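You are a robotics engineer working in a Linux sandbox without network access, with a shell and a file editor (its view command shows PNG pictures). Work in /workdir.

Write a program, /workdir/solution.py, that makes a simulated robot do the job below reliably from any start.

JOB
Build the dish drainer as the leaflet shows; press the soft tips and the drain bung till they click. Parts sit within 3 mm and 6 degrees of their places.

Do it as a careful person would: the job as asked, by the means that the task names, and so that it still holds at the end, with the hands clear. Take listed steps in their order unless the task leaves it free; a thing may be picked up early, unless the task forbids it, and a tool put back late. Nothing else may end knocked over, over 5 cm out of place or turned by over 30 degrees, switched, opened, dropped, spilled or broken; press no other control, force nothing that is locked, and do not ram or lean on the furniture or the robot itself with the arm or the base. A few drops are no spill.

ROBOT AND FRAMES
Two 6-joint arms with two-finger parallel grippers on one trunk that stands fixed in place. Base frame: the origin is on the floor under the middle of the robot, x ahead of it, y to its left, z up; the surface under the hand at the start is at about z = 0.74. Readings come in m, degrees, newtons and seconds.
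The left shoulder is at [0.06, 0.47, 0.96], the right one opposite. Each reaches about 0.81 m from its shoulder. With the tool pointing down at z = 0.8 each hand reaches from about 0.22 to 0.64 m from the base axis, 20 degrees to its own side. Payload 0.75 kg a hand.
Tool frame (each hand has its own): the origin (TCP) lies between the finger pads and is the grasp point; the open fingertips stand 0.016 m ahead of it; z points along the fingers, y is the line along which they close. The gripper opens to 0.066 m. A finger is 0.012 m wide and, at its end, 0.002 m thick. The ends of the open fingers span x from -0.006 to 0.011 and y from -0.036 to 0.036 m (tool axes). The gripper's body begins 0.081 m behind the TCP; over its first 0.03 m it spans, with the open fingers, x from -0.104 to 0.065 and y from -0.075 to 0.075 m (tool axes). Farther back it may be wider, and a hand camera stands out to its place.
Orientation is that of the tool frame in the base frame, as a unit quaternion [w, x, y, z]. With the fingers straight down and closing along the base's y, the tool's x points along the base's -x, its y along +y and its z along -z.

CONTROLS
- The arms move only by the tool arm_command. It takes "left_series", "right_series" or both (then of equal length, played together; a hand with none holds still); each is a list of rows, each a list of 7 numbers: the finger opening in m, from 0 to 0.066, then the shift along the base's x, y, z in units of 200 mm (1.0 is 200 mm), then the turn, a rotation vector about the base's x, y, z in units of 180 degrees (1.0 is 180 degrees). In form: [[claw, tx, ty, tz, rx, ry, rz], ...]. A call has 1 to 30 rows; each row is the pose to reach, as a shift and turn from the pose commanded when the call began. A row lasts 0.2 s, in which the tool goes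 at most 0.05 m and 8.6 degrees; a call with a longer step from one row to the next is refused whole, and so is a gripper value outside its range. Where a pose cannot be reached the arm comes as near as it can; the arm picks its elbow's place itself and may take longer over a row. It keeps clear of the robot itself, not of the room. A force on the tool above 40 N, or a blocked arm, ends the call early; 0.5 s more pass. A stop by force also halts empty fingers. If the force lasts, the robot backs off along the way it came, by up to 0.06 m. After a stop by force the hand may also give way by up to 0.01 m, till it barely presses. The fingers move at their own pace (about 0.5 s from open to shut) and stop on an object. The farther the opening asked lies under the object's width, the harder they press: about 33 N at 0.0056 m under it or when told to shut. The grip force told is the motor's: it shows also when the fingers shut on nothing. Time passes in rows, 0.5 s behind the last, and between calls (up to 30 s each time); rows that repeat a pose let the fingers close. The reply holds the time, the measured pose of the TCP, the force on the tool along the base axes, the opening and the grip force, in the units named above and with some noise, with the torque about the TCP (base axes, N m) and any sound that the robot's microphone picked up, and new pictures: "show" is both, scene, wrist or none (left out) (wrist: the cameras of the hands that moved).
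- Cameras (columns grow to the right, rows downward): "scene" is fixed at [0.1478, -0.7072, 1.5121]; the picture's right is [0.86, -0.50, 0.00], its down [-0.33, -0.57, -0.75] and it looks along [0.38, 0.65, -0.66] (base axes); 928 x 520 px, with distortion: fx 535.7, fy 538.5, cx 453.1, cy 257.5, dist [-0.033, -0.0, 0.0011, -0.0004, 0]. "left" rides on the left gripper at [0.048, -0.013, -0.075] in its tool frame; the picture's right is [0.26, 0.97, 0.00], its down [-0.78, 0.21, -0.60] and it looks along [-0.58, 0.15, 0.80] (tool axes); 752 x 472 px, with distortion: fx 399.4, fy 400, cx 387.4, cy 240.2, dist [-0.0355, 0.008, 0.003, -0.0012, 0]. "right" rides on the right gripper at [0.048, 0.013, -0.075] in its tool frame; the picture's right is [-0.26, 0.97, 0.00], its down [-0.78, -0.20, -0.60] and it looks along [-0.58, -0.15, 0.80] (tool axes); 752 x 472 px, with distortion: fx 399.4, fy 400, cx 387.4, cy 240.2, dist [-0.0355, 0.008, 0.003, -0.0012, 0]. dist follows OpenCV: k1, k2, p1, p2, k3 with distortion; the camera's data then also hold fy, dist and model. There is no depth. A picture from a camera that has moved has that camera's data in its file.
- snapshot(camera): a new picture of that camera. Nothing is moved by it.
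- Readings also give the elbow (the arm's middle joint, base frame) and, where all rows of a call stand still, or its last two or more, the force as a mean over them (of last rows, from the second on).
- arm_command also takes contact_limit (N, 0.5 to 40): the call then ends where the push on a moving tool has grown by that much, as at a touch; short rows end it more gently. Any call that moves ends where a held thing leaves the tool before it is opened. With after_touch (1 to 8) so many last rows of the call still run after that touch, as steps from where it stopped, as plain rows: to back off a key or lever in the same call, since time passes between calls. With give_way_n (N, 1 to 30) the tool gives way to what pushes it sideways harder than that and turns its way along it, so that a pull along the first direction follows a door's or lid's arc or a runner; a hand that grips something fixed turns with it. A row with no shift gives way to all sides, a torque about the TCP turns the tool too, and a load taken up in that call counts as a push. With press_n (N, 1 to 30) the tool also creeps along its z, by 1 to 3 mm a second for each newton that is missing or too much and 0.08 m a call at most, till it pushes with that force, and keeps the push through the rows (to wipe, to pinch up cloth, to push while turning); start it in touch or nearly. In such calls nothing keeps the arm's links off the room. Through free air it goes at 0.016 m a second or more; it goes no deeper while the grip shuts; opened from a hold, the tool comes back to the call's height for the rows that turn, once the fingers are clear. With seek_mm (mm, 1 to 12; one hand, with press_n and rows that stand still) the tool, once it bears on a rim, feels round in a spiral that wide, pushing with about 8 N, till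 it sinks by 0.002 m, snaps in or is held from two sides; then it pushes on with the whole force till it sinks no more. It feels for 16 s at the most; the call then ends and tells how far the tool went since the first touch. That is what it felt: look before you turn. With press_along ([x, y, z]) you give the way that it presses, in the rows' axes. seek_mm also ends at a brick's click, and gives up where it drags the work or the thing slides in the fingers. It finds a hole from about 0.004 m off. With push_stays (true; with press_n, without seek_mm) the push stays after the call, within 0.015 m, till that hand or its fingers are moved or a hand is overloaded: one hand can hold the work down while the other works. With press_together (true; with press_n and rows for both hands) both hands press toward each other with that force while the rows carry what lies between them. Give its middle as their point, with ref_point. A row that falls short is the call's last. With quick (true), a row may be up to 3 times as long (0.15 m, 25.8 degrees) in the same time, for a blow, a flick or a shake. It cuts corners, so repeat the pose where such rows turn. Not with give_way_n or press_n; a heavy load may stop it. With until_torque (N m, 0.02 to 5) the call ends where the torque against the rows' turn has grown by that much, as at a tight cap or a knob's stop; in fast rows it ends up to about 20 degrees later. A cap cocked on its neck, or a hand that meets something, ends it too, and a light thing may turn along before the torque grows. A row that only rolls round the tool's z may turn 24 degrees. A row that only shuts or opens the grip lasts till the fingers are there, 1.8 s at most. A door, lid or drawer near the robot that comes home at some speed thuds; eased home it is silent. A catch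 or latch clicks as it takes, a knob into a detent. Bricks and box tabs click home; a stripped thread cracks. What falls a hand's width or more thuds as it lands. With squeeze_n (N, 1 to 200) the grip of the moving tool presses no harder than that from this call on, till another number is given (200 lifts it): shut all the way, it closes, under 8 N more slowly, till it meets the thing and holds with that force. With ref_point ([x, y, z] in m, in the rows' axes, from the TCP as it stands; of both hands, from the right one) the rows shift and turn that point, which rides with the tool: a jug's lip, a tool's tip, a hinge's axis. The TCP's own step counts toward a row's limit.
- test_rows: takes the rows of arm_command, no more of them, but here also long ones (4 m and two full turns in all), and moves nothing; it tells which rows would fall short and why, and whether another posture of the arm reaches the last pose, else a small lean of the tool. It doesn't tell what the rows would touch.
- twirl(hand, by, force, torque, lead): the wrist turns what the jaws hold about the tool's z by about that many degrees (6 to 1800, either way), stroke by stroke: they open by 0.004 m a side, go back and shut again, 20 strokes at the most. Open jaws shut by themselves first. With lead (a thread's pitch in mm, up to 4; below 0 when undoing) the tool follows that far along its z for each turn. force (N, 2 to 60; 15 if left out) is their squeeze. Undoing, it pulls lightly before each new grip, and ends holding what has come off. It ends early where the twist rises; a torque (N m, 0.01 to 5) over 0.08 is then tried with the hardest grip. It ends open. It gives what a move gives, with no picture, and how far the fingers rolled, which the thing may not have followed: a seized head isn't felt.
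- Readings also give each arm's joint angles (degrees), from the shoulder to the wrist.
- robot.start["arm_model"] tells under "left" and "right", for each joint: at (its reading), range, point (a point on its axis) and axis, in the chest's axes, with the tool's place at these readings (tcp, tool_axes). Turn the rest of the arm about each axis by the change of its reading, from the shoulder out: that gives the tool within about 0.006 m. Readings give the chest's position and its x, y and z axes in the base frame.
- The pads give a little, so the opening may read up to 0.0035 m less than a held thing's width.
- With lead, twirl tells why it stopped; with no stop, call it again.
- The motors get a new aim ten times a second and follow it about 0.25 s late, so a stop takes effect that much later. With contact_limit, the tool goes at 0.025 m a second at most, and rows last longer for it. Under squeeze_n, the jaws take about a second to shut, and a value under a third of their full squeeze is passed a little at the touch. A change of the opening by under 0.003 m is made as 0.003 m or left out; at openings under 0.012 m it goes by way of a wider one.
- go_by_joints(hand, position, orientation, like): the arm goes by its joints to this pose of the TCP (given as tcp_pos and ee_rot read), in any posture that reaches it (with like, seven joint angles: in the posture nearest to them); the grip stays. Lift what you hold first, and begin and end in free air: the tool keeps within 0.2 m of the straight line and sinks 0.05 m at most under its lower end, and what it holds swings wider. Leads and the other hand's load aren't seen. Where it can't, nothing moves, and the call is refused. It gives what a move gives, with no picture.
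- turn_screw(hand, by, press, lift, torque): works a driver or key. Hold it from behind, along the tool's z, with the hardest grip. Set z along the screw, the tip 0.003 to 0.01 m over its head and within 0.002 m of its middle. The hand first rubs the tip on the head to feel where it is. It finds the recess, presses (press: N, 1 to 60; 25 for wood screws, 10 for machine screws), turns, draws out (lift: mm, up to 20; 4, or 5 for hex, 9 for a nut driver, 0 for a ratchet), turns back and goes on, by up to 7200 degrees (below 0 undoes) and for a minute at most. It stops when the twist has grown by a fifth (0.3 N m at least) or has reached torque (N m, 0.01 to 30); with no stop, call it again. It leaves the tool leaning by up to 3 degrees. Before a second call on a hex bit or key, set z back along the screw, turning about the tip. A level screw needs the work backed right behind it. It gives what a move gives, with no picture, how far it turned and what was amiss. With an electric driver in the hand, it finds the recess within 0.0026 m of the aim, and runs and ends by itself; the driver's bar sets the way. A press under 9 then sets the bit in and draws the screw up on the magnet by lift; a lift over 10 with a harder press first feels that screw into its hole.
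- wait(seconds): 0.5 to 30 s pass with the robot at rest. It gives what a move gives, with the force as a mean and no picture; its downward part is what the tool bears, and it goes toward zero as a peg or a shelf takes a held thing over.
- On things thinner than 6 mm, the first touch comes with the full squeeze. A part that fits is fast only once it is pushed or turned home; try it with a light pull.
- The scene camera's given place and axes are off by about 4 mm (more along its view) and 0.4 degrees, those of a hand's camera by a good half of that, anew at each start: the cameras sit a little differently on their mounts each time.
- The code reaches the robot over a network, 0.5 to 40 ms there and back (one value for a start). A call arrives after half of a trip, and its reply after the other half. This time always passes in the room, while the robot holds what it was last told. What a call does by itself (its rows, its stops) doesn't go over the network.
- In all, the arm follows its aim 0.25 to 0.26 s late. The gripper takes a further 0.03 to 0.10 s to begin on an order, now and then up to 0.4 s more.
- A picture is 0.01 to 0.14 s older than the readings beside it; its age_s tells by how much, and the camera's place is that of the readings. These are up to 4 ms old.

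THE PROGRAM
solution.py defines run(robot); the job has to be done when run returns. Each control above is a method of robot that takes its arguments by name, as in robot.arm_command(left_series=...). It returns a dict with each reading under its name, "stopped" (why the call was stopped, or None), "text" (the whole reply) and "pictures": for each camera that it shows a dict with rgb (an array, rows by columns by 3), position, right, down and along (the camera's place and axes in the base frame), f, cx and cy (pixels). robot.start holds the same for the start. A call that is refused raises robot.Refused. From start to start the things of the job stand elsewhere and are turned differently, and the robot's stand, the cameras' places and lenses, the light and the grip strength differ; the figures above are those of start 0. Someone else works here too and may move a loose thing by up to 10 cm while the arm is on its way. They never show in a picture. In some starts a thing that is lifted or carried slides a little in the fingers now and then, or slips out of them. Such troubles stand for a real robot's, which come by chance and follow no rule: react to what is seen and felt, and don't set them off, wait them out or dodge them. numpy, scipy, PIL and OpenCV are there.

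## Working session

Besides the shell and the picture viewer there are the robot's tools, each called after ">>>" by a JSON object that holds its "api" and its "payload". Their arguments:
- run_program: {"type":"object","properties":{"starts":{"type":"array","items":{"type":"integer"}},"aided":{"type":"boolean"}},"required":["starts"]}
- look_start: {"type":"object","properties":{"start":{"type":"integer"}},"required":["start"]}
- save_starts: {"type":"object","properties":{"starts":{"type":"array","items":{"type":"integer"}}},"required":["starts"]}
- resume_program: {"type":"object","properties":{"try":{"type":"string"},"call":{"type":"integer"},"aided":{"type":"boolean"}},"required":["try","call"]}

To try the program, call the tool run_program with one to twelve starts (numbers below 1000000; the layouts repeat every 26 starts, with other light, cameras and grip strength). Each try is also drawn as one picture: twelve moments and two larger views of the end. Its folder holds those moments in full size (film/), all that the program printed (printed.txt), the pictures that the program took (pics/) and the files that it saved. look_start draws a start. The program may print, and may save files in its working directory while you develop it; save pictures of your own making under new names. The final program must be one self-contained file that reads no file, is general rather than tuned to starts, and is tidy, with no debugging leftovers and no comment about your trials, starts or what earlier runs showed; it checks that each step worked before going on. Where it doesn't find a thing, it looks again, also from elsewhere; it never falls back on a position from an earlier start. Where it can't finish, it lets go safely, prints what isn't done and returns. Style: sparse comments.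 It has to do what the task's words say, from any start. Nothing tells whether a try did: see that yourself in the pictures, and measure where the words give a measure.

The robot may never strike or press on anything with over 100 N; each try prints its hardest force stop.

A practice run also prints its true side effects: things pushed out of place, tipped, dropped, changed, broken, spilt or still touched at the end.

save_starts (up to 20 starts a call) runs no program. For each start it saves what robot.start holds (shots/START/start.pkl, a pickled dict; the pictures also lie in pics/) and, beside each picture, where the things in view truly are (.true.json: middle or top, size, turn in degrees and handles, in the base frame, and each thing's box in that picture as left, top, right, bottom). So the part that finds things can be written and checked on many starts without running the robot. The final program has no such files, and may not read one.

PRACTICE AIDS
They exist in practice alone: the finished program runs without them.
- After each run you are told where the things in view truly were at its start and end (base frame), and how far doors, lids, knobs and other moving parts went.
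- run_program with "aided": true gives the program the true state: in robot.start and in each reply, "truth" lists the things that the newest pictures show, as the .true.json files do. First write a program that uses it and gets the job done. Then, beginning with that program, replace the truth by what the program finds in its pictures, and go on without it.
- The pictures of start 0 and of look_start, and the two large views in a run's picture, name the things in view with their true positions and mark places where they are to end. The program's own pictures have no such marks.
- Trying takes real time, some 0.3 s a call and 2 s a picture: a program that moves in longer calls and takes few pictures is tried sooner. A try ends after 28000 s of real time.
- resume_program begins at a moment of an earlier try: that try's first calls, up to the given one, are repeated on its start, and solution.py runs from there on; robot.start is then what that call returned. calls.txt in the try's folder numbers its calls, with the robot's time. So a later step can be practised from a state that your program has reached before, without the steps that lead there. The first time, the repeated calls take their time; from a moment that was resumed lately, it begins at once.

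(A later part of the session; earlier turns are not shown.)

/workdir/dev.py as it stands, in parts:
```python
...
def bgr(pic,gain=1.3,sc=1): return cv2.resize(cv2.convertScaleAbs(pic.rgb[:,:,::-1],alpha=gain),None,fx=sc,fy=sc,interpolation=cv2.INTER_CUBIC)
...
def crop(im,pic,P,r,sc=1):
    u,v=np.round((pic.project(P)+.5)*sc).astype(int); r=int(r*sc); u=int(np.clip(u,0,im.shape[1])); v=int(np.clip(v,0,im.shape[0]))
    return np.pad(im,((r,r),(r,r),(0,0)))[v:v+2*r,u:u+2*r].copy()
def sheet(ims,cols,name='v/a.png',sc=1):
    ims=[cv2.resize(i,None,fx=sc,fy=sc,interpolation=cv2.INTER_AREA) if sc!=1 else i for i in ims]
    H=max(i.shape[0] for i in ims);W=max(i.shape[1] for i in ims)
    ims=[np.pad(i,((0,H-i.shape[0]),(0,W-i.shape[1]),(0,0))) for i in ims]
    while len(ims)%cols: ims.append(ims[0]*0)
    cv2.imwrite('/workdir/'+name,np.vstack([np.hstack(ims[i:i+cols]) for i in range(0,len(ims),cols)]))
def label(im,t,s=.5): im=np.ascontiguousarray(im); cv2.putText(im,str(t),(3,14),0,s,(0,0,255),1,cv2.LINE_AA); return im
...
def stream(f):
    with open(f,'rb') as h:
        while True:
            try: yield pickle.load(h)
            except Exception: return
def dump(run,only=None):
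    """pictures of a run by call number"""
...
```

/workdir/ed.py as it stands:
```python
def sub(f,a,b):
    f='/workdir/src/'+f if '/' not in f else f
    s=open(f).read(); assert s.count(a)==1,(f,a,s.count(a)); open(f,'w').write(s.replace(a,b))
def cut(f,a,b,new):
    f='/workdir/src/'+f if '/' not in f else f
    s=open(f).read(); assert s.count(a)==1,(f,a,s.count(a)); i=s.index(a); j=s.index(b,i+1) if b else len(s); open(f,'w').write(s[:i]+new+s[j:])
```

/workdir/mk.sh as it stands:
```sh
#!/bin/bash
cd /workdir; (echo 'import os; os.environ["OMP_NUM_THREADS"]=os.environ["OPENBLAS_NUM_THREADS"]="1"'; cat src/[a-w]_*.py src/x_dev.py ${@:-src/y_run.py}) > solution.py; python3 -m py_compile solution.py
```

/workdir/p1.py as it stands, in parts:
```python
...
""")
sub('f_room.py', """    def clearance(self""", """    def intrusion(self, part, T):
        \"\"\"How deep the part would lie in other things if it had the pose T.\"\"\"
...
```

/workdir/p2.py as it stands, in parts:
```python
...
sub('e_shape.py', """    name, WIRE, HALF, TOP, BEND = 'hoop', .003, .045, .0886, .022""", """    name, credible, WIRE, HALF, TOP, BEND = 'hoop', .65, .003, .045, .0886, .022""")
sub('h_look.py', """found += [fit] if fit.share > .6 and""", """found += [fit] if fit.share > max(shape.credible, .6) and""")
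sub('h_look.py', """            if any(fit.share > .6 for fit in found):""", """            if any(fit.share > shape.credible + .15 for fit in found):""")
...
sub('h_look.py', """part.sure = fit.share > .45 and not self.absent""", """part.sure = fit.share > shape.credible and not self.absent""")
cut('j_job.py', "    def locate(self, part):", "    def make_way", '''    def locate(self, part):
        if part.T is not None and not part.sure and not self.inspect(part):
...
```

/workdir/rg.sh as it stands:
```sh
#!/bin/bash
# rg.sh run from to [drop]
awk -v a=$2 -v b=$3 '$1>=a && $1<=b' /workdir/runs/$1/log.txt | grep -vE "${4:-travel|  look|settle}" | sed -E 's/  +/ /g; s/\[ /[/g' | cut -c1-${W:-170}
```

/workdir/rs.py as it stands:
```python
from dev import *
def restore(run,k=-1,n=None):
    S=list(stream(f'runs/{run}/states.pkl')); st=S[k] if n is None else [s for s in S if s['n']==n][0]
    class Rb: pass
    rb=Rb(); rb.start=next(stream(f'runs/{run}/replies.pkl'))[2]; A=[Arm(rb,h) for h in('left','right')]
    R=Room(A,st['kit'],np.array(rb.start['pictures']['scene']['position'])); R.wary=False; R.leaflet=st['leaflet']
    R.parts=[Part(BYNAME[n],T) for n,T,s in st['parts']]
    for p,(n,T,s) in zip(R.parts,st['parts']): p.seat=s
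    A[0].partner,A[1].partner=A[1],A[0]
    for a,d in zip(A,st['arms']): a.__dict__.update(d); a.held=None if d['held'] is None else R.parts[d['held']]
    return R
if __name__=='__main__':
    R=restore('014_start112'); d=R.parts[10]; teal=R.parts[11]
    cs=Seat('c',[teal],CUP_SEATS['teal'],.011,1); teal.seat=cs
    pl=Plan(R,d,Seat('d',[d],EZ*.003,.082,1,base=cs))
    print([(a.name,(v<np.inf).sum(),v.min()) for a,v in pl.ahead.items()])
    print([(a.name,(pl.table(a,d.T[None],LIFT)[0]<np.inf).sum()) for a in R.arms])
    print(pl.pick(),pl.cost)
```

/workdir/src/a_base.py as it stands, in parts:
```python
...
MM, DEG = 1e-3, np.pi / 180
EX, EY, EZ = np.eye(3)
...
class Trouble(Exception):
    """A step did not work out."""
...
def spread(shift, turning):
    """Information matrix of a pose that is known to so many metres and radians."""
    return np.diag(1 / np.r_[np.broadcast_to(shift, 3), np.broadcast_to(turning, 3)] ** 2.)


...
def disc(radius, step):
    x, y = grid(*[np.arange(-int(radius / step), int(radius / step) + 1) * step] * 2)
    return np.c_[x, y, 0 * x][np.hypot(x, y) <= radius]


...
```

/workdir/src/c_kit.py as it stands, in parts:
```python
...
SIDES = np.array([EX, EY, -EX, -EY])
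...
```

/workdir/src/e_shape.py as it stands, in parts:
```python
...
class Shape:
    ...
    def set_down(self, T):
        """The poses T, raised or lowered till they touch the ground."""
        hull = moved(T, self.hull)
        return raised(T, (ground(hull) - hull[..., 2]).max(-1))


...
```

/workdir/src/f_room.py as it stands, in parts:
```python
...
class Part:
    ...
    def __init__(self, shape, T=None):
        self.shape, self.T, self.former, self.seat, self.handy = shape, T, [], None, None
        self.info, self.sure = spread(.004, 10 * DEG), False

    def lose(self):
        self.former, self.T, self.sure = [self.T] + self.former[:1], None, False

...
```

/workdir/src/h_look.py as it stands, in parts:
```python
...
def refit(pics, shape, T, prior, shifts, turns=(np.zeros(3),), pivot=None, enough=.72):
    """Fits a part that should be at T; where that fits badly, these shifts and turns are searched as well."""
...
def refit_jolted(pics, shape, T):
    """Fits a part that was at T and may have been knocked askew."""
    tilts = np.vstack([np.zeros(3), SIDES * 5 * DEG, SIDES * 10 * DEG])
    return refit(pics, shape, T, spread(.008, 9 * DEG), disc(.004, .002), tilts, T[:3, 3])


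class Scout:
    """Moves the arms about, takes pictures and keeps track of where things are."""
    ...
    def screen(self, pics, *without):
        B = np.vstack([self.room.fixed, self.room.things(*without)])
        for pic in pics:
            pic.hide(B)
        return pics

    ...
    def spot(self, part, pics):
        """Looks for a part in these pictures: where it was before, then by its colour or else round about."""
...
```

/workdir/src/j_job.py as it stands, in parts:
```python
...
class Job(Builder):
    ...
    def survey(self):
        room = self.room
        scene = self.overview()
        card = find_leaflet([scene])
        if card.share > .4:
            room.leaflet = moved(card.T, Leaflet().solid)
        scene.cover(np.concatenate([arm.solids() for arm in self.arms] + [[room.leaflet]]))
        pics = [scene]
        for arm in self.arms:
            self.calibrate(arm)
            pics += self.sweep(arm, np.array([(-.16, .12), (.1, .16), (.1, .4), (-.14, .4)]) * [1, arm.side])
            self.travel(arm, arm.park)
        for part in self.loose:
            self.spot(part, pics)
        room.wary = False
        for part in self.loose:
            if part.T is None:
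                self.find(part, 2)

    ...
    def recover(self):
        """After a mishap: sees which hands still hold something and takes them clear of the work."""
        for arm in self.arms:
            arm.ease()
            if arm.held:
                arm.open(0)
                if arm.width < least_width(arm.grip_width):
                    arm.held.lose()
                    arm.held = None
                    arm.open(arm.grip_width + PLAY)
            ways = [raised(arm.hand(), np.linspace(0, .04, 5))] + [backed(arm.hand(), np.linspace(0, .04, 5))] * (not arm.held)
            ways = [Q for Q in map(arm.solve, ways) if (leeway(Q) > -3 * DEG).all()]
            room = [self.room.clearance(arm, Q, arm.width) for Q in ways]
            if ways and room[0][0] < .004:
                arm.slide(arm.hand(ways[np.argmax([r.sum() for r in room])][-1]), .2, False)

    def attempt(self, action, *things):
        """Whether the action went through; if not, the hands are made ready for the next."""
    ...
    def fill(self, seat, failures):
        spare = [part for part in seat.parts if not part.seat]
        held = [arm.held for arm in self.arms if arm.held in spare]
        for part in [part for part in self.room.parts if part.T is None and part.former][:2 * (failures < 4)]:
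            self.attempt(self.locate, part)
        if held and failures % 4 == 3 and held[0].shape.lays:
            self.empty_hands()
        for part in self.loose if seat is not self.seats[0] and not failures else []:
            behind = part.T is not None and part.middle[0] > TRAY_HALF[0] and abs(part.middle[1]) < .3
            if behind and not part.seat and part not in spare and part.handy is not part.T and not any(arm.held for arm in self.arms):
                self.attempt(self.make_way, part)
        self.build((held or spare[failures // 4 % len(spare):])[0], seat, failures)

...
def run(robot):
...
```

>>> {"api": "run_program", "payload": {"starts": [310,311,312,313,314,315,316,317]}}

```text
start 310: the program ran to its end; ended at 3767 s after 1344 calls; force stops 1, the hardest at 45 N; side effects: none; picture: runs/026_start310/film.png
truly, at the start (base frame, m): plate hoop middle [0.518, 0.368, 0.798], turned -90.0 degrees; plate hoop middle [0.518, 0.332, 0.798], turned -90.0 degrees; plate hoop middle [0.518, 0.296, 0.798], turned -90.0 degrees; plate hoop middle [0.518, 0.26, 0.798], turned -90.0 degrees; plate hoop middle [0.518, 0.224, 0.798], turned -90.0 degrees; plate hoop middle [0.518, 0.188, 0.798], turned -90.0 degrees; bamboo peg middle [0.533, -0.202, 0.802], turned 90.0 degrees; bamboo peg middle [0.533, -0.252, 0.802], turned 90.0 degrees; bamboo peg middle [0.533, -0.302, 0.802], turned 90.0 degrees; bamboo peg middle [0.533, -0.352, 0.802], turned 90.0 degrees; white cutlery cup middle [0.669, -0.312, 0.794], turned 138.0 degrees; teal cutlery cup middle [0.598, -0.427, 0.788], turned 9.0 degrees; orange cup divider middle [0.658, 0.293, 0.803], turned -90.0 degrees; soft peg tip middle [0.58, -0.327, 0.762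], turned 168.0 degrees; soft peg tip middle [0.462, -0.361, 0.762], turned -40.0 degrees; soft peg tip middle [0.468, -0.214, 0.762], turned 42.0 degrees
truly, at the end (base frame, m): plate hoop middle [0.507, -0.032, 0.804], turned -90.0 degrees; plate hoop middle [0.506, -0.001, 0.804], turned -90.0 degrees; plate hoop middle [0.506, 0.032, 0.804], turned -90.0 degrees; plate hoop middle [0.507, 0.064, 0.804], turned -90.0 degrees; plate hoop middle [0.521, 0.22, 0.798], turned -83.0 degrees; plate hoop middle [0.506, 0.096, 0.804], turned -90.0 degrees; bamboo peg middle [0.596, 0.071, 0.808], turned 134.0 degrees; bamboo peg middle [0.596, 0.019, 0.808], turned 165.0 degrees; bamboo peg middle [0.596, 0.122, 0.808], turned -76.0 degrees; bamboo peg middle [0.597, -0.033, 0.808], turned -180.0 degrees; white cutlery cup middle [0.58, -0.106, 0.8], turned -180.0 degrees; teal cutlery cup middle [0.511, -0.106, 0.8], turned 89.0 degrees; orange cup divider middle [0.512, -0.106, 0.813], turned 89.0 degrees; soft peg tip middle [0.597, -0.033, 0.855], turned 151.0 degrees; soft peg tip middle [0.596, 0.071, 0.855], turned -109.0 degrees; soft peg tip middle [0.596, 0.019, 0.855], turned -16.0 degrees
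Trouble: the right arm was stopped: injected
Trouble: the left arm was stopped: injected
Trouble: the hoop is not to be found
Trouble: the hoop is not to be found
Trouble: the hoop is not to be found
Trouble: the hoop is not to be found
Trouble: the hoop is not to be found
Trouble: the hoop is not to be found
Trouble: the hoop is not to be found
Trouble: the hoop is not to be found
Trouble: the hoop is not to be found
Trouble: the hoop is not to be found
Trouble: the hoop is not to be found
Trouble: the hoop is not to be found
Trouble: the hoop is not to be found
Trouble: the hoop is not to be found
Trouble: the hoop is not to be found
Trouble: the hoop is not to be found
Trouble: the left arm was stopped: stopped in row 8 (left hand): the force on the tool passed its limit at 45 N (the readings are from after the stop); the commanded pose is now the measured one
Trouble: the right arm was stopped: injected
Trouble: something is in the way of the left hand
Trouble: the left arm was stopped: injected
Trouble: the hoop is not to be found
Not done: hoop 1

start 311: the program ran to its end; ended at 1563 s after 808 calls; force stops 0; side effects: none; picture: runs/026_start311/film.png
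truly, at the start (base frame, m): plate hoop middle [0.518, 0.368, 0.798], turned -90.0 degrees; plate hoop middle [0.518, 0.332, 0.798], turned -90.0 degrees; plate hoop middle [0.518, 0.296, 0.798], turned -90.0 degrees; plate hoop middle [0.518, 0.26, 0.798], turned -90.0 degrees; plate hoop middle [0.518, 0.224, 0.798], turned -90.0 degrees; plate hoop middle [0.518, 0.188, 0.798], turned -90.0 degrees; bamboo peg middle [0.533, -0.202, 0.802], turned 90.0 degrees; bamboo peg middle [0.533, -0.252, 0.802], turned 90.0 degrees; bamboo peg middle [0.533, -0.302, 0.802], turned 90.0 degrees; bamboo peg middle [0.533, -0.352, 0.802], turned 90.0 degrees; white cutlery cup middle [0.603, -0.339, 0.794], turned 41.0 degrees; teal cutlery cup middle [0.693, -0.153, 0.794], turned 179.0 degrees; orange cup divider middle [0.658, 0.293, 0.803], turned -90.0 degrees; soft peg tip middle [0.5, -0.316, 0.762], turned 10.0 degrees; soft peg tip middle [0.441, -0.347, 0.762], turned 103.0 degrees; soft peg tip middle [0.428, -0.385, 0.762], turned -91.0 degrees
truly, at the end (base frame, m): plate hoop middle [0.507, -0.033, 0.804], turned -90.0 degrees; plate hoop middle [0.507, -0.001, 0.804], turned -90.0 degrees; plate hoop middle [0.507, 0.031, 0.804], turned -90.0 degrees; plate hoop middle [0.507, 0.063, 0.804], turned -89.0 degrees; plate hoop middle [0.507, 0.095, 0.804], turned -90.0 degrees; plate hoop middle [0.506, 0.127, 0.804], turned -90.0 degrees; bamboo peg middle [0.597, 0.07, 0.808], turned 151.0 degrees; bamboo peg middle [0.597, 0.019, 0.808], turned 165.0 degrees; bamboo peg middle [0.596, 0.122, 0.808], turned -69.0 degrees; bamboo peg middle [0.598, -0.034, 0.808], turned -179.0 degrees; white cutlery cup middle [0.582, -0.106, 0.8], turned 0.0 degrees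; teal cutlery cup middle [0.512, -0.106, 0.8], turned 89.0 degrees; orange cup divider middle [0.512, -0.106, 0.813], turned 88.0 degrees; soft peg tip middle [0.598, -0.034, 0.855], turned -45.0 degrees; soft peg tip middle [0.597, 0.019, 0.855], turned 173.0 degrees; soft peg tip middle [0.597, 0.07, 0.855], turned -165.0 degrees
Trouble: the left arm was stopped: injected
Trouble: the right arm was stopped: injected
Trouble: the right arm was stopped: injected
Trouble: the right arm was stopped: injected
The dish drainer is built.

start 312: the program ran to its end; ended at 1633 s after 829 calls; force stops 0; side effects: none; picture: runs/026_start312/film.png
truly, at the start (base frame, m): plate hoop middle [0.518, 0.368, 0.798], turned -90.0 degrees; plate hoop middle [0.518, 0.332, 0.798], turned -90.0 degrees; plate hoop middle [0.518, 0.296, 0.798], turned -90.0 degrees; plate hoop middle [0.518, 0.26, 0.798], turned -90.0 degrees; plate hoop middle [0.518, 0.224, 0.798], turned -90.0 degrees; plate hoop middle [0.518, 0.188, 0.798], turned -90.0 degrees; bamboo peg middle [0.533, -0.202, 0.802], turned 90.0 degrees; bamboo peg middle [0.533, -0.252, 0.802], turned 90.0 degrees; bamboo peg middle [0.533, -0.302, 0.802], turned 90.0 degrees; bamboo peg middle [0.533, -0.352, 0.802], turned 90.0 degrees; white cutlery cup middle [0.628, -0.432, 0.788], turned -73.0 degrees; teal cutlery cup middle [0.659, -0.251, 0.794], turned 108.0 degrees; orange cup divider middle [0.658, 0.293, 0.803], turned -90.0 degrees; soft peg tip middle [0.361, -0.362, 0.75], turned -105.0 degrees; soft peg tip middle [0.397, -0.266, 0.75], turned -93.0 degrees; soft peg tip middle [0.48, -0.232, 0.762], turned 151.0 degrees
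truly, at the end (base frame, m): plate hoop middle [0.507, -0.032, 0.804], turned -90.0 degrees; plate hoop middle [0.506, 0.0, 0.804], turned -90.0 degrees; plate hoop middle [0.506, 0.032, 0.804], turned -90.0 degrees; plate hoop middle [0.506, 0.064, 0.804], turned -90.0 degrees; plate hoop middle [0.506, 0.096, 0.804], turned -90.0 degrees; plate hoop middle [0.506, 0.128, 0.804], turned -90.0 degrees; bamboo peg middle [0.596, 0.071, 0.808], turned -119.0 degrees; bamboo peg middle [0.596, 0.019, 0.808], turned 165.0 degrees; bamboo peg middle [0.596, 0.123, 0.808], turned 139.0 degrees; bamboo peg middle [0.596, -0.033, 0.808], turned 171.0 degrees; white cutlery cup middle [0.581, -0.105, 0.8], turned -89.0 degrees; teal cutlery cup middle [0.511, -0.105, 0.8], turned 89.0 degrees; orange cup divider middle [0.511, -0.104, 0.813], turned 89.0 degrees; soft peg tip middle [0.596, 0.019, 0.855], turned 30.0 degrees; soft peg tip middle [0.596, 0.071, 0.855], turned 121.0 degrees; soft peg tip middle [0.596, -0.033, 0.855], turned -165.0 degrees
Trouble: the right arm was stopped: injected
Trouble: the right arm was stopped: injected
Trouble: the left arm was stopped: injected
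Trouble: the right arm was stopped: injected
The dish drainer is built.

start 313: the program ran to its end; ended at 3722 s after 1274 calls; force stops 0; side effects: none; picture: runs/026_start313/film.png
truly, at the start (base frame, m): plate hoop middle [0.518, 0.368, 0.798], turned -90.0 degrees; plate hoop middle [0.518, 0.332, 0.798], turned -90.0 degrees; plate hoop middle [0.518, 0.296, 0.798], turned -90.0 degrees; plate hoop middle [0.518, 0.26, 0.798], turned -90.0 degrees; plate hoop middle [0.518, 0.224, 0.798], turned -90.0 degrees; plate hoop middle [0.518, 0.188, 0.798], turned -90.0 degrees; bamboo peg middle [0.533, -0.202, 0.802], turned 90.0 degrees; bamboo peg middle [0.533, -0.252, 0.802], turned 90.0 degrees; bamboo peg middle [0.533, -0.302, 0.802], turned 90.0 degrees; bamboo peg middle [0.533, -0.352, 0.802], turned 90.0 degrees; white cutlery cup middle [0.602, -0.207, 0.794], turned 165.0 degrees; teal cutlery cup middle [0.723, -0.378, 0.794], turned 87.0 degrees; orange cup divider middle [0.658, 0.293, 0.803], turned -90.0 degrees; soft peg tip middle [0.377, -0.311, 0.751], turned -54.0 degrees; soft peg tip middle [0.485, -0.204, 0.762], turned -37.0 degrees; soft peg tip middle [0.497, -0.395, 0.762], turned 104.0 degrees
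truly, at the end (base frame, m): plate hoop middle [0.506, 0.0, 0.804], turned -90.0 degrees; plate hoop middle [0.506, 0.032, 0.804], turned -90.0 degrees; plate hoop middle [0.506, 0.064, 0.804], turned -90.0 degrees; plate hoop middle [0.506, 0.094, 0.804], turned -90.0 degrees; white cutlery cup middle [0.602, -0.207, 0.794], turned 165.0 degrees; teal cutlery cup middle [0.723, -0.378, 0.794], turned 87.0 degrees; orange cup divider middle [0.658, 0.293, 0.803], turned -90.0 degrees; mineral cartridge middle [0.548, -0.711, 0.782], turned 90.0 degrees
Trouble: the right arm was stopped: injected
Trouble: the tip is not where it was
Trouble: the right arm was stopped: injected
Trouble: the left arm was stopped: injected
Trouble: the hoop is not to be found
Trouble: the hoop is not to be found
Trouble: the hoop is not to be found
Trouble: the hoop is not to be found
Trouble: the hoop is not to be found
Trouble: the hoop is not to be found
Trouble: the hoop is not to be found
Trouble: the hoop is not to be found
Trouble: the hoop is not to be found
Trouble: the hoop is not to be found
Trouble: the hoop is not to be found
Trouble: the hoop is not to be found
Trouble: the hoop is not to be found
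Trouble: the hoop is not to be found
Trouble: the hoop is not to be found
Trouble: the hoop is not to be found
Trouble: the hoop is not to be found
Not done: hoop 1, the white cup, the teal cup, the divider

start 314: the program crashed; ended at 3515 s after 1501 calls; force stops 0; side effects: none; picture: runs/026_start314/film.png
truly, at the start (base frame, m): plate hoop middle [0.518, 0.368, 0.798], turned -90.0 degrees; plate hoop middle [0.518, 0.332, 0.798], turned -90.0 degrees; plate hoop middle [0.518, 0.296, 0.798], turned -90.0 degrees; plate hoop middle [0.518, 0.26, 0.798], turned -90.0 degrees; plate hoop middle [0.518, 0.224, 0.798], turned -90.0 degrees; plate hoop middle [0.518, 0.188, 0.798], turned -90.0 degrees; bamboo peg middle [0.533, -0.202, 0.802], turned 90.0 degrees; bamboo peg middle [0.533, -0.252, 0.802], turned 90.0 degrees; bamboo peg middle [0.533, -0.302, 0.802], turned 90.0 degrees; bamboo peg middle [0.533, -0.352, 0.802], turned 90.0 degrees; white cutlery cup middle [0.599, -0.213, 0.794], turned 128.0 degrees; teal cutlery cup middle [0.711, -0.349, 0.794], turned 149.0 degrees; orange cup divider middle [0.658, 0.293, 0.803], turned -90.0 degrees; soft peg tip middle [0.492, -0.238, 0.762], turned -103.0 degrees; soft peg tip middle [0.396, -0.254, 0.75], turned -18.0 degrees; soft peg tip middle [0.397, -0.167, 0.75], turned -115.0 degrees
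truly, at the end (base frame, m): plate hoop middle [0.506, -0.032, 0.804], turned -90.0 degrees; plate hoop middle [0.506, 0.001, 0.804], turned -90.0 degrees; plate hoop middle [0.506, 0.032, 0.804], turned -90.0 degrees; plate hoop middle [0.506, 0.064, 0.804], turned -90.0 degrees; plate hoop middle [0.506, 0.097, 0.804], turned -90.0 degrees; plate hoop middle [0.506, 0.128, 0.804], turned -90.0 degrees; bamboo peg middle [0.596, 0.072, 0.808], turned 152.0 degrees; bamboo peg middle [0.596, 0.02, 0.808], turned 167.0 degrees; bamboo peg middle [0.596, 0.124, 0.808], turned -67.0 degrees; white cutlery cup middle [0.581, -0.104, 0.8], turned 90.0 degrees; teal cutlery cup middle [0.845, -0.316, 0.766], turned -87.0 degrees; orange cup divider middle [0.658, 0.293, 0.803], turned -90.0 degrees; soft peg tip middle [0.492, -0.238, 0.762], turned -103.0 degrees; soft peg tip middle [0.596, 0.02, 0.855], turned 45.0 degrees; soft peg tip middle [0.596, 0.072, 0.855], turned 29.0 degrees; soft peg tip middle [0.596, 0.124, 0.855], turned -38.0 degrees
uble: the peg is not to be found
Trouble: the peg is not to be found
Trouble: the right arm was stopped: injected
Trouble: the peg is not to be found
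Trouble: the teal cup cannot be taken
Trouble: the peg is not to be found
Trouble: the teal cup cannot be taken
Trouble: the peg is not to be found
Trouble: the teal cup cannot be taken
Trouble: the teal cup cannot be taken
Trouble: the teal cup cannot be taken
Trouble: the teal cup cannot be taken
Trouble: the peg is not to be found
Trouble: the peg is not to be found
Traceback (most recent call last):
  File "solution.py", line 2401, in run
    job.attempt(job.work)
    ~~~~~~~~~~~^^^^^^^^^^
  File "solution.py", line 2333, in attempt
    action(*things)
    ~~~~~~^^^^^^^^^
  File "solution.py", line 2379, in work
    self.attempt(self.fill, due[0], failures[due[0]])
    ~~~~~~~~~~~~^^^^^^^^^^^^^^^^^^^^^^^^^^^^^^^^^^^^^
  File "solution.py", line 2333, in attempt
    action(*things)
    ~~~~~~^^^^^^^^^
  File "solution.py", line 2347, in fill
    self.attempt(self.locate, part)
    ~~~~~~~~~~~~^^^^^^^^^^^^^^^^^^^
  File "solution.py", line 2333, in attempt
    action(*things)
    ~~~~~~^^^^^^^^^
  File "solution.py", line 2184, in locate
    if part.T is not None or not self.find(part, stage):
                                 ~~~~~~~~~^^^^^^^^^^^^^
  File "solution.py", line 1833, in find
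    pics += self.sweep(arm, places, 60)
            ~~~~~~~~~~^^^^^^^^^^^^^^^^^
  File "solution.py", line 1777, in sweep
    pics.append(self.look(arm, q))
                ~~~~~~~~~^^^^^^^^
  File "solution.py", line 1702, in look
    reply = self.travel(arm, q, show='wrist')
  File "solution.py", line 1678, in travel
    return arm.follow(path, pace, **options)
           ~~~~~~~~~~^^^^^^^^^^^^^^^^^^^^^^^
  File "solution.py", line 856, in follow
    reply = self.send(np.vstack(aims), **options)
  File "solution.py", line 2473, in send
    return _send(self, aims, **options)
  File "solution.py", line 828, in send
    reply = self.robot.arm_command(**{self.name + '_series': rows}, **(options if first + 30 >= len(aims) else {}))
  File "solution.py", line 2424, in call
    if Rec.n > 1500: raise SystemError('too many calls')
                     ^^^^^^^^^^^^^^^^^^^^^^^^^^^^^^^^^^^
SystemError: too many calls

start 315: the program ran to its end; ended at 1513 s after 844 calls; force stops 0; side effects: none; picture: runs/026_start315/film.png
truly, at the start (base frame, m): plate hoop middle [0.518, 0.368, 0.798], turned -90.0 degrees; plate hoop middle [0.518, 0.332, 0.798], turned -90.0 degrees; plate hoop middle [0.518, 0.296, 0.798], turned -90.0 degrees; plate hoop middle [0.518, 0.26, 0.798], turned -90.0 degrees; plate hoop middle [0.518, 0.224, 0.798], turned -90.0 degrees; plate hoop middle [0.518, 0.188, 0.798], turned -90.0 degrees; bamboo peg middle [0.533, -0.202, 0.802], turned 90.0 degrees; bamboo peg middle [0.533, -0.252, 0.802], turned 90.0 degrees; bamboo peg middle [0.533, -0.302, 0.802], turned 90.0 degrees; bamboo peg middle [0.533, -0.352, 0.802], turned 90.0 degrees; white cutlery cup middle [0.719, -0.273, 0.794], turned 73.0 degrees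; teal cutlery cup middle [0.71, -0.355, 0.794], turned -142.0 degrees; orange cup divider middle [0.658, 0.293, 0.803], turned -90.0 degrees; soft peg tip middle [0.588, -0.382, 0.762], turned 25.0 degrees; soft peg tip middle [0.396, 0.0, 0.75], turned -24.0 degrees; soft peg tip middle [0.502, -0.216, 0.762], turned 87.0 degrees
truly, at the end (base frame, m): plate hoop middle [0.507, -0.032, 0.804], turned -90.0 degrees; plate hoop middle [0.507, 0.0, 0.804], turned -90.0 degrees; plate hoop middle [0.506, 0.032, 0.804], turned -90.0 degrees; plate hoop middle [0.507, 0.064, 0.804], turned -90.0 degrees; plate hoop middle [0.507, 0.095, 0.804], turned -90.0 degrees; plate hoop middle [0.506, 0.127, 0.804], turned -90.0 degrees; bamboo peg middle [0.596, 0.071, 0.808], turned 151.0 degrees; bamboo peg middle [0.597, 0.019, 0.808], turned 167.0 degrees; bamboo peg middle [0.596, 0.123, 0.808], turned -18.0 degrees; bamboo peg middle [0.597, -0.033, 0.808], turned 68.0 degrees; white cutlery cup middle [0.582, -0.105, 0.8], turned -180.0 degrees; teal cutlery cup middle [0.512, -0.106, 0.8], turned 89.0 degrees; orange cup divider middle [0.512, -0.105, 0.813], turned 89.0 degrees; soft peg tip middle [0.597, -0.033, 0.855], turned 76.0 degrees; soft peg tip middle [0.596, 0.071, 0.855], turned -60.0 degrees; soft peg tip middle [0.597, 0.019, 0.855], turned 44.0 degrees
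Trouble: the left arm was stopped: injected
Trouble: the right arm was stopped: injected
Trouble: the right arm was stopped: injected
Trouble: the right arm was stopped: injected
The dish drainer is built.

start 316: the program ran to its end; ended at 1760 s after 873 calls; force stops 0; side effects: none; picture: runs/026_start316/film.png
truly, at the start (base frame, m): plate hoop middle [0.518, 0.368, 0.798], turned -90.0 degrees; plate hoop middle [0.518, 0.332, 0.798], turned -90.0 degrees; plate hoop middle [0.518, 0.296, 0.798], turned -90.0 degrees; plate hoop middle [0.518, 0.26, 0.798], turned -90.0 degrees; plate hoop middle [0.518, 0.224, 0.798], turned -90.0 degrees; plate hoop middle [0.518, 0.188, 0.798], turned -90.0 degrees; bamboo peg middle [0.533, -0.202, 0.802], turned 90.0 degrees; bamboo peg middle [0.533, -0.252, 0.802], turned 90.0 degrees; bamboo peg middle [0.533, -0.302, 0.802], turned 90.0 degrees; bamboo peg middle [0.533, -0.352, 0.802], turned 90.0 degrees; white cutlery cup middle [0.763, -0.246, 0.782], turned 11.0 degrees; teal cutlery cup middle [0.695, -0.369, 0.794], turned 103.0 degrees; orange cup divider middle [0.658, 0.293, 0.803], turned -90.0 degrees; soft peg tip middle [0.413, -0.278, 0.762], turned 3.0 degrees; soft peg tip middle [0.386, -0.32, 0.749], turned 70.0 degrees; soft peg tip middle [0.394, -0.211, 0.75], turned -50.0 degrees
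truly, at the end (base frame, m): plate hoop middle [0.507, -0.031, 0.804], turned -90.0 degrees; plate hoop middle [0.507, 0.001, 0.804], turned -90.0 degrees; plate hoop middle [0.507, 0.033, 0.804], turned -90.0 degrees; plate hoop middle [0.508, 0.063, 0.804], turned -90.0 degrees; plate hoop middle [0.507, 0.097, 0.804], turned -90.0 degrees; plate hoop middle [0.508, 0.129, 0.804], turned -90.0 degrees; bamboo peg middle [0.598, 0.072, 0.808], turned 151.0 degrees; bamboo peg middle [0.598, 0.02, 0.808], turned 165.0 degrees; bamboo peg middle [0.597, 0.123, 0.808], turned -18.0 degrees; bamboo peg middle [0.597, -0.032, 0.808], turned 56.0 degrees; white cutlery cup middle [0.819, -0.314, 0.766], turned 157.0 degrees; teal cutlery cup middle [0.512, -0.105, 0.8], turned 90.0 degrees; orange cup divider middle [0.513, -0.104, 0.813], turned 89.0 degrees; soft peg tip middle [0.597, -0.032, 0.855], turned 101.0 degrees; soft peg tip middle [0.597, 0.123, 0.855], turned -131.0 degrees; soft peg tip middle [0.598, 0.072, 0.855], turned 74.0 degrees
Trouble: the right arm was stopped: injected
Trouble: the right arm was stopped: injected
Trouble: the white cup cannot be taken
Trouble: the white cup cannot be taken
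Trouble: the white cup cannot be taken
Trouble: the white cup cannot be taken
Trouble: the white cup cannot be taken
Trouble: the white cup cannot be taken
Trouble: the right arm was stopped: injected
Trouble: the left arm was stopped: injected
Trouble: the white cup cannot be taken
Trouble: the white cup cannot be taken
Trouble: the white cup cannot be taken
Trouble: the white cup cannot be taken
Trouble: the white cup cannot be taken
Trouble: the white cup cannot be taken
Not done: the white cup

start 317: the program ran to its end; ended at 1577 s after 861 calls; force stops 0; side effects: none; picture: runs/026_start317/film.png
truly, at the start (base frame, m): plate hoop middle [0.518, 0.368, 0.798], turned -90.0 degrees; plate hoop middle [0.518, 0.332, 0.798], turned -90.0 degrees; plate hoop middle [0.518, 0.296, 0.798], turned -90.0 degrees; plate hoop middle [0.518, 0.26, 0.798], turned -90.0 degrees; plate hoop middle [0.518, 0.224, 0.798], turned -90.0 degrees; plate hoop middle [0.518, 0.188, 0.798], turned -90.0 degrees; bamboo peg middle [0.533, -0.202, 0.802], turned 90.0 degrees; bamboo peg middle [0.533, -0.252, 0.802], turned 90.0 degrees; bamboo peg middle [0.533, -0.302, 0.802], turned 90.0 degrees; bamboo peg middle [0.533, -0.352, 0.802], turned 90.0 degrees; white cutlery cup middle [0.652, -0.196, 0.794], turned -84.0 degrees; teal cutlery cup middle [0.686, -0.286, 0.794], turned 146.0 degrees; orange cup divider middle [0.658, 0.293, 0.803], turned -90.0 degrees; soft peg tip middle [0.582, -0.244, 0.762], turned -151.0 degrees; soft peg tip middle [0.446, -0.454, 0.749], turned 39.0 degrees; soft peg tip middle [0.382, -0.136, 0.75], turned 104.0 degrees
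truly, at the end (base frame, m): plate hoop middle [0.506, -0.031, 0.804], turned -90.0 degrees; plate hoop middle [0.507, 0.0, 0.804], turned -90.0 degrees; plate hoop middle [0.506, 0.032, 0.804], turned -90.0 degrees; plate hoop middle [0.507, 0.064, 0.804], turned -90.0 degrees; plate hoop middle [0.507, 0.096, 0.804], turned -90.0 degrees; plate hoop middle [0.507, 0.128, 0.804], turned -90.0 degrees; bamboo peg middle [0.596, 0.071, 0.808], turned 151.0 degrees; bamboo peg middle [0.596, 0.019, 0.808], turned 165.0 degrees; bamboo peg middle [0.596, 0.123, 0.808], turned -55.0 degrees; bamboo peg middle [0.597, -0.033, 0.808], turned 59.0 degrees; white cutlery cup middle [0.58, -0.105, 0.8], turned -180.0 degrees; teal cutlery cup middle [0.511, -0.104, 0.8], turned 90.0 degrees; orange cup divider middle [0.511, -0.104, 0.813], turned -90.0 degrees; soft peg tip middle [0.596, 0.019, 0.855], turned -76.0 degrees; soft peg tip middle [0.596, 0.123, 0.855], turned 133.0 degrees; soft peg tip middle [0.596, 0.071, 0.855], turned -120.0 degrees
Trouble: the right arm was stopped: injected
Trouble: the right arm was stopped: injected
Trouble: the teal cup is not where it was
Trouble: the right arm was stopped: injected
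Trouble: the left arm was stopped: injected
The dish drainer is built.
```

```bash
cd /workdir; python3 sm.py 026; grep -h "DROP " runs/026_*/log.txt | sed -E 's/  +/ /g' | tr '\n' ';'; echo; n=$(grep "DROP hoop" runs/026_start310/log.txt | cut -d' ' -f1); ./rg.sh 026_start310 $n $((n+30)) | awk '{ if ($3=="spot") { if ($(NF-1) ~ /0\.[5-9]/) print } else print }' | cut -c1-200 | head -40
```

```text
start310  Bf_s Ps Ps P>s Ps Ts Ts T_s TV#! T?_s Hs Hs Hs Hs HV! H???!???! H???!???! H???!???! Hs H???!???! H???!???! H???!???! H???!???! H???! H???! H?#! WV! Ws Cs D! DV! D>>s H???! 3767s ['hoop 1'] 
start311  BV! B?s Ps Ps P>s Ps Ts Ts TV! T?_s Ts Hs Hs Hs Hs Hs Hs WV! W?s CfV! C?f_s D>>s 1563s [] 
start312  Bf_s P>s Ps P>V#! P?>s Ps T_s TV#! T?s T_s Ts Hs Hs Hs HV! H??s Hs Hs Ws CV! C?s D>>s 1632s [] 
start313  Bf__s Ps Ps PV! P?>s Ps T_! T?_s TV! T?s T_s Ts Hs Hs Hs Hs HV! H???!???! H???!???! H???!???! Hssss H???!???! H???!???! H???!???! H???!???! H???! H???! H???! 3722s ['hoop 1', 'the white cup', 'the teal cup', 'the divider'] 
start314  BV! B?f_s Ps Ps P>s PV#! P???!???! P???!???! P???!???! P???! P???! P???! T???!_s T???!_s T???!_s H???!s H???!s H???!s H???!s H???!s H???!s W???!V! W???!?s C???!V! C???!?! C???!! C???!! C! C! C! P???!???! P??
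start315  BV#! B?s Ps Ps P>s PV! P?s Ts Ts T_s TV! T?s Hs Hs Hs Hs Hs Hs Ws CV! C?_s D>s 1513s [] 
start316  B_s Ps Ps P>s PV! P?s T_s Ts T_s Ts Hs Hs Hs Hs Hs Hs WV! W?! W! W! W! W! W! CV! C?s DV! D>>s W! W! W! W! W! W! 1760s ['the white cup'] 
start317  Bf__s Ps Ps P>s Ps TV! T?s Ts T_s Ts Hs Hs Hs Hs Hs Hs WV#! W?f! W?s CV#! C?f_s DV! D>>_??>s 1577s [] 
349 661| DROP tip [ 89.3 -134.68 211.85];552 1012| DROP hoop [ -7.5 222.38 108.75];1163 3343| DROP white cup [ 59.3 -118.89 93.44];1241 3470| DROP divider [128.78 288.63 100.42];34 96| DROP bung [168.69 213.4 82.81];288 544| DROP tip [-121.46 -265. 45.18];619 1130| DROP white cup [ 51.93 -110.72 91.53];673 1235| DROP teal cup [ 156.22 -213.88 143.64];155 315| DROP peg [-150.86 0.65 204.78];313 622| DROP tip [ 43.03 -244.11 200.3 ];546 1022| DROP hoop [-10.32 257.33 108.47];719 1383| DROP teal cup [ -19.58 -105.49 133.23];155 324| DROP peg [ 1.38 -305.41 102.36];336 670| DROP tip [ -42.71 -205. 56.58];641 1191| DROP hoop [-22.09 95.34 108.98];35 98| DROP bung [ 85.48 313.28 103.31];222 424| DROP peg [ 80.42 -216.58 245.77];1169 2589| DROP white cup [ 60.28 -143.24 92.59];1286 2878| DROP teal cup [ 153.8 -283.61 117.12];34 117| DROP bung [-113.88 137.35 81.8 ];200 397| DROP peg [ 3.61 -354.25 95.87];381 736| DROP tip [ 96.55 -236.63 96.19];714 1274| DROP teal cup [ 184.07 -359.82 75.08];197 370| DROP peg [ 25.66 -313.45 133.02];636 1145| DROP white cup [ 211.19 -289.65 135.98];702 1354| DROP teal cup [ 165.61 -373.08 97.88];759 1454| DROP divider [131.7 287.27 93.68];233 440| DROP tip [-145.94 -137.51 35.06];618 1068| DROP white cup [ 86.6 -143.06 182.47];691 1233| DROP teal cup [ -42.65 -110.56 238.07];762 1366| DROP divider [128.26 289.62 95.22];
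552 1012| DROP hoop [-7.5 222.38 108.75]
555 1016| TROUBLE the left arm was stopped: injected
559 1021| ===== hoop 2
564 1038| spot hoop examine [41.29 220.41 12. ] 1 (array([66.17, 190.41, 19.16]), array([-0.3 , -0.95, -0.05]), '0.82 45')
564 1038| found hoop (array([66.17, 190.41, 19.16]), array([-0.3 , -0.95, -0.05]))
566 1045| inspect hoop [67.14 191.4 20.14] [-0.28 -0.95 -0.09] share 0.32 rival 0.26 1
574 1064| spot hoop examine [-58.71 220.41 12. ] 1 (array([-82.83, 189.47, 15.37]), array([-0., -1., 0.]), '0.51 44')
574 1064| spot hoop examine_propped [-8.71 220.41 12. ] 3 (array([-4.63, 167.45, 48.41]), array([-0.19, -0.37, -0.91]), '0.53 67')
574 1064| spot hoop examine_propped [-58.71 220.41 12. ] 1 (array([-60.44, 174.1 , 67.6 ]), array([-0.04, -0.39, -0.92]), '0.85 60')
574 1064| found hoop (array([-60.44, 174.1 , 67.6 ]), array([-0.04, -0.39, -0.92]))
576 1089| inspect hoop [-46.35 169.48 62.64] [0.35 0.41 0.84] share 0.40 rival 0.40 1
```

```bash
cd /workdir; cat > t7.py <<'E'
from dev import *
ims=[]
for run,a,P in(('026_start310',559,(-.01,.22,.05)),('026_start313',648,(-.022,.095,.05)),('026_start314',228,(.08,-.22,.02))):
    D=dump(run,only=range(a,a+14)); P=np.array(P)
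    ims+=[label(crop(bgr(p,1.2,1),p,P,180),f'{run[-3:]} {n} {p.name}') for n,p in D.items()][:4]
sheet(ims,4)
E
python3 t7.py;  ./rg.sh 026_start314 222 245 | cut -c1-160 | head -30
```

```text
222 424| DROP peg [80.42 -216.58 245.77]
223 425| !! thud
225 428| TROUBLE the right arm was stopped: injected
229 432| ===== peg 4
234 450| found peg None
241 470| found peg None
```

View /workdir/v/a.png

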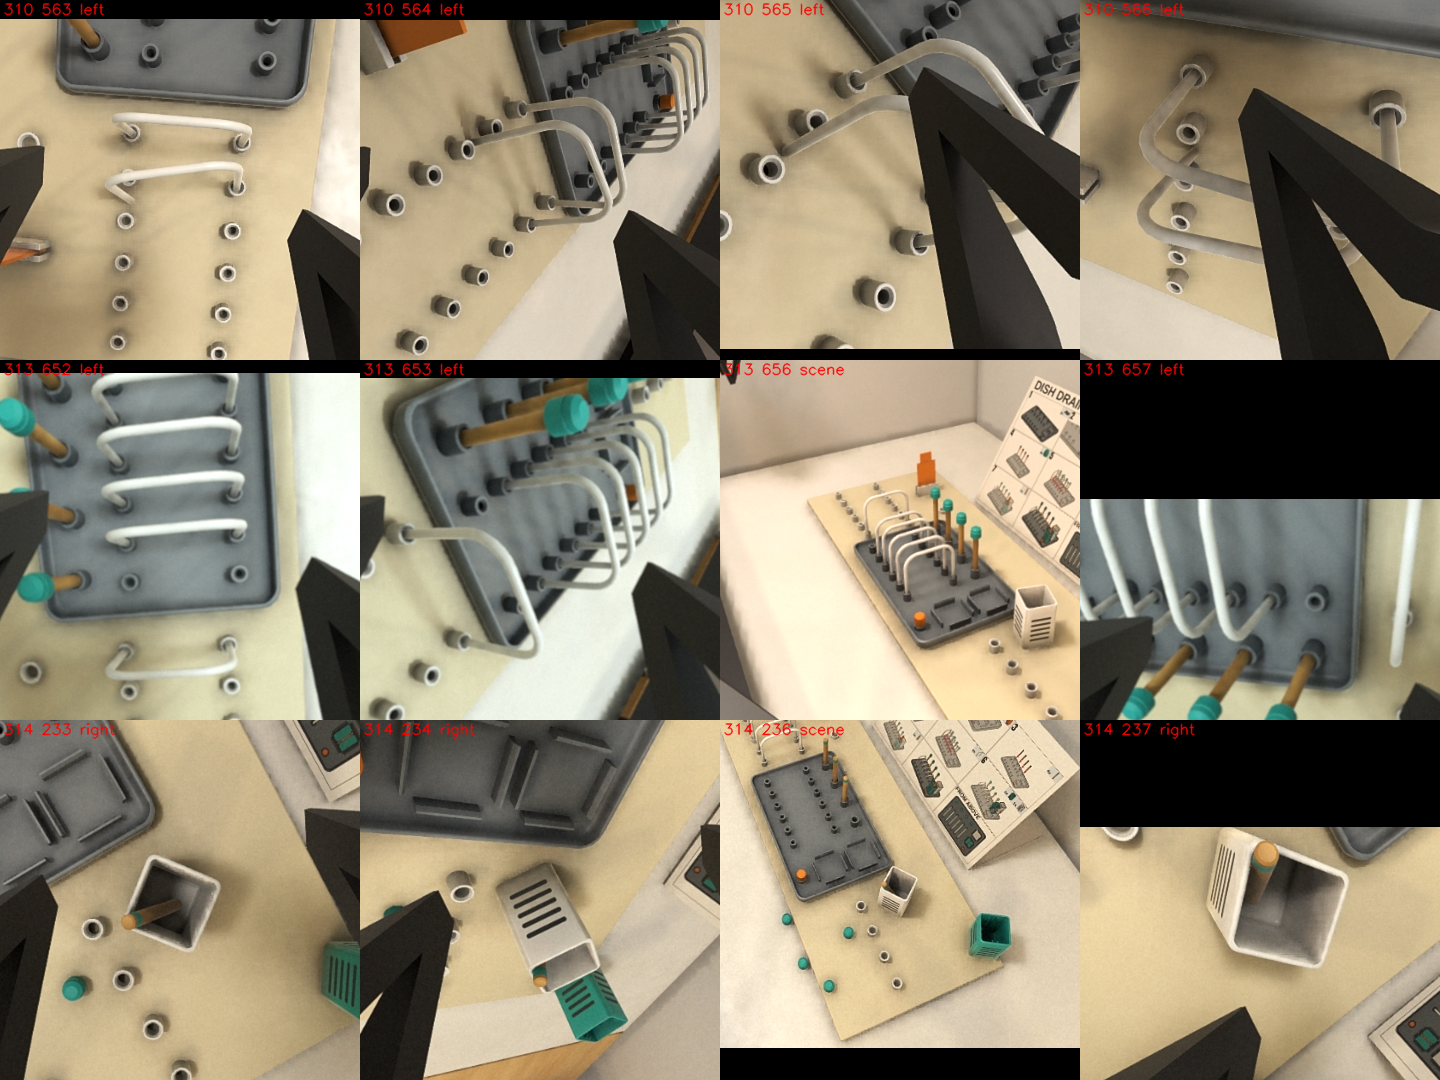

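```bash
cd /workdir; cat > p3.py <<'E'
from ed import *
sub('h_look.py', """    tilts = np.vstack([np.zeros(3), SIDES * 5 * DEG, SIDES * 10 * DEG])
    return refit(pics, shape, T, spread(.008, 9 * DEG), disc(.004, .002), tilts, T[:3, 3])
""", """    turns = np.vstack([np.zeros(3), SIDES * 5, SIDES * 10]) + np.outer([0, -8, 8] if len(shape.spins) < 24 else [0], EZ)[:, None]
    return refit(pics, shape, T, spread(.008, 9 * DEG), disc(.007, .002), turns.reshape(-1, 3) * DEG, T[:3, 3])
""")
sub('j_job.py', """                    arm.held.lose()
""", """                    arm.held.T = arm.held.shape.set_down(arm.held.T)
                    arm.held.lose()
""")
sub('f_room.py', """        self.info, self.sure = spread(.004, 10 * DEG), False
""", """        self.info, self.sure, self.vain_searches = spread(.004, 10 * DEG), False, 0
""")
sub('j_job.py', """        if part.T is None:
            raise Trouble(f'the {part.shape.name} is not to be found')""", """        part.vain_searches = part.vain_searches + 1 if part.T is None else 0
        if part.T is None:
            raise Trouble(f'the {part.shape.name} is not to be found')""")
sub('j_job.py', """        spare = [part for part in seat.parts if not part.seat]
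        held = [arm.held for arm in self.arms if arm.held in spare]
        for part in [part for part in self.room.parts if part.T is None and part.former][:2 * (failures < 4)]:
            self.attempt(self.locate, part)
""", """        for part in self.room.parts:
            if part.T is None and part.former and not part.vain_searches:
                self.attempt(self.locate, part)
        spare = sorted((part for part in seat.parts if not part.seat), key=lambda part: part.vain_searches > 1)
        held = [arm.held for arm in self.arms if arm.held in spare]
""")
E
python3 p3.py; cat > t7.py <<'E'
from rs import *
import dev
dev.note=lambda *w:print('   ',*w)
for run,n,ns in(('026_start310',559,(563,564)),('026_start313',648,(652,653))):
    R=restore(run,n=n); D=dump(run,only=ns); part=[p for p in R.parts if p.T is None][0]; i=R.parts.index(part)
    st=[s for s in stream(f'runs/{run}/states.pkl') if s['n']<n][-1]
    T=st['parts'][i][1]; S=Scout.__new__(Scout); S.room=R
    part.former=[part.shape.set_down(T)]
    print(refit_jolted(S.screen(list(D.values()),part),part.shape,part.former[0]).share)
    S.spot(part,list(D.values()))
E
python3 t7.py | cut -c1-200;  ./rg.sh 026_start317 762 861 "  look|travel|settle|sink|check" | cut -c1-150 | head -40
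```

```text
0.81649360028084
    found hoop (array([ -8.94, 220.36,  64.38]), array([ 0.06, -0.1 ,  0.99]))
0.8115060781336334
    found hoop (array([-21.94,  91.17,  70.63]), array([-0.02, -0.03,  1.  ]))
762 1366| DROP divider [128.26 289.62 95.22]
765 1369| TROUBLE the left arm was stopped: injected
768 1372| ===== the divider
768 1372| NEXT pass 3.4
772 1384| measure divider 2 share 0.62 support 59 [24.27 -0.03 14.1 0.1 -0.24 0.09] [1.81 0.23 0.89]
772 1384| NEXT pass 4.3
776 1398| measure divider 2 share 0.76 support 75 [13.13 0.58 6.66 -0.07 -0.64 0.53] [0.16 0.21 0.19]
776 1398| NEXT inf
779 1404| lay divider left [-1.1 0.04 -0.02 0.01 0.2 0.02]
786 1418| inspect divider [-239.13 153.36 2.22] [0.24 -0.97 0. ] share 0.33 rival 0.18 1
790 1435| found divider None
798 1456| spot divider examine [-261.48 185.68 24. ] 3 (array([-270.81, 172.06, 2.07]), array([-0.97, -0.25, -0.01]), '0.98 167')
798 1456| found divider (array([-270.81, 172.06, 2.07]), array([-0.97, -0.25, -0.01]))
800 1464| inspect divider [-269.9 172.05 2.58] [-0.97 -0.24 0. ] share 0.98 rival 0.60 1
800 1464| PICK divider left 6.6 [-43.12 34.06 106.31 -16.08 54.48 -42.46] [0.94 0. 0.34] [0. 16.45 10.82]
802 1468| confirm divider share 1.00 support 46 [-0.56 0.23 0.89 0.27 0.63 0.09]
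806 1474| grasp divider left width 43.1 [-1.74 0.91 -1.45 0.08 0.2 -0.08]
808 1477| NEXT pass 3.1
811 1489| measure divider 2 share 0.88 support 104 [0.09 0.05 1.01 0.85 -0.85 -0.15] [0.09 0.15 0.1 ]
813 1492| measure divider 1 share 0.82 support 36 [0.21 -0.12 -0.06 0.7 0.08 0.12] [0.63 0.65 0.33]
819 1500| grasp divider right width 2.6 [0.55 -1.1 0.19 -0.13 0.02 -0.05]
822 1505| NEXT seat 0.5
826 1511| measure divider 2 share 0.90 support 101 [0.96 0.64 -0.07 -0.5 0.16 -0.35] [0.18 0.23 0.2 ]
826 1511| confirm teal cup share 0.68 support 75 [0.05 -0.21 -0.42 0.08 0.07 0.21]
845 1533| measure divider 2 share 0.72 support 20 [-7.56 -2.24 0.44 0.88 -4.32 -1.08] [1.68 1.57 0.57]
845 1533| bottomed True [-2.61 -0.66 3.34]
861 1577| END [] cpu 60.242760166
```

```bash
cd /workdir; ./mk.sh; grep -c DROP solution.py
```

```text
0
```

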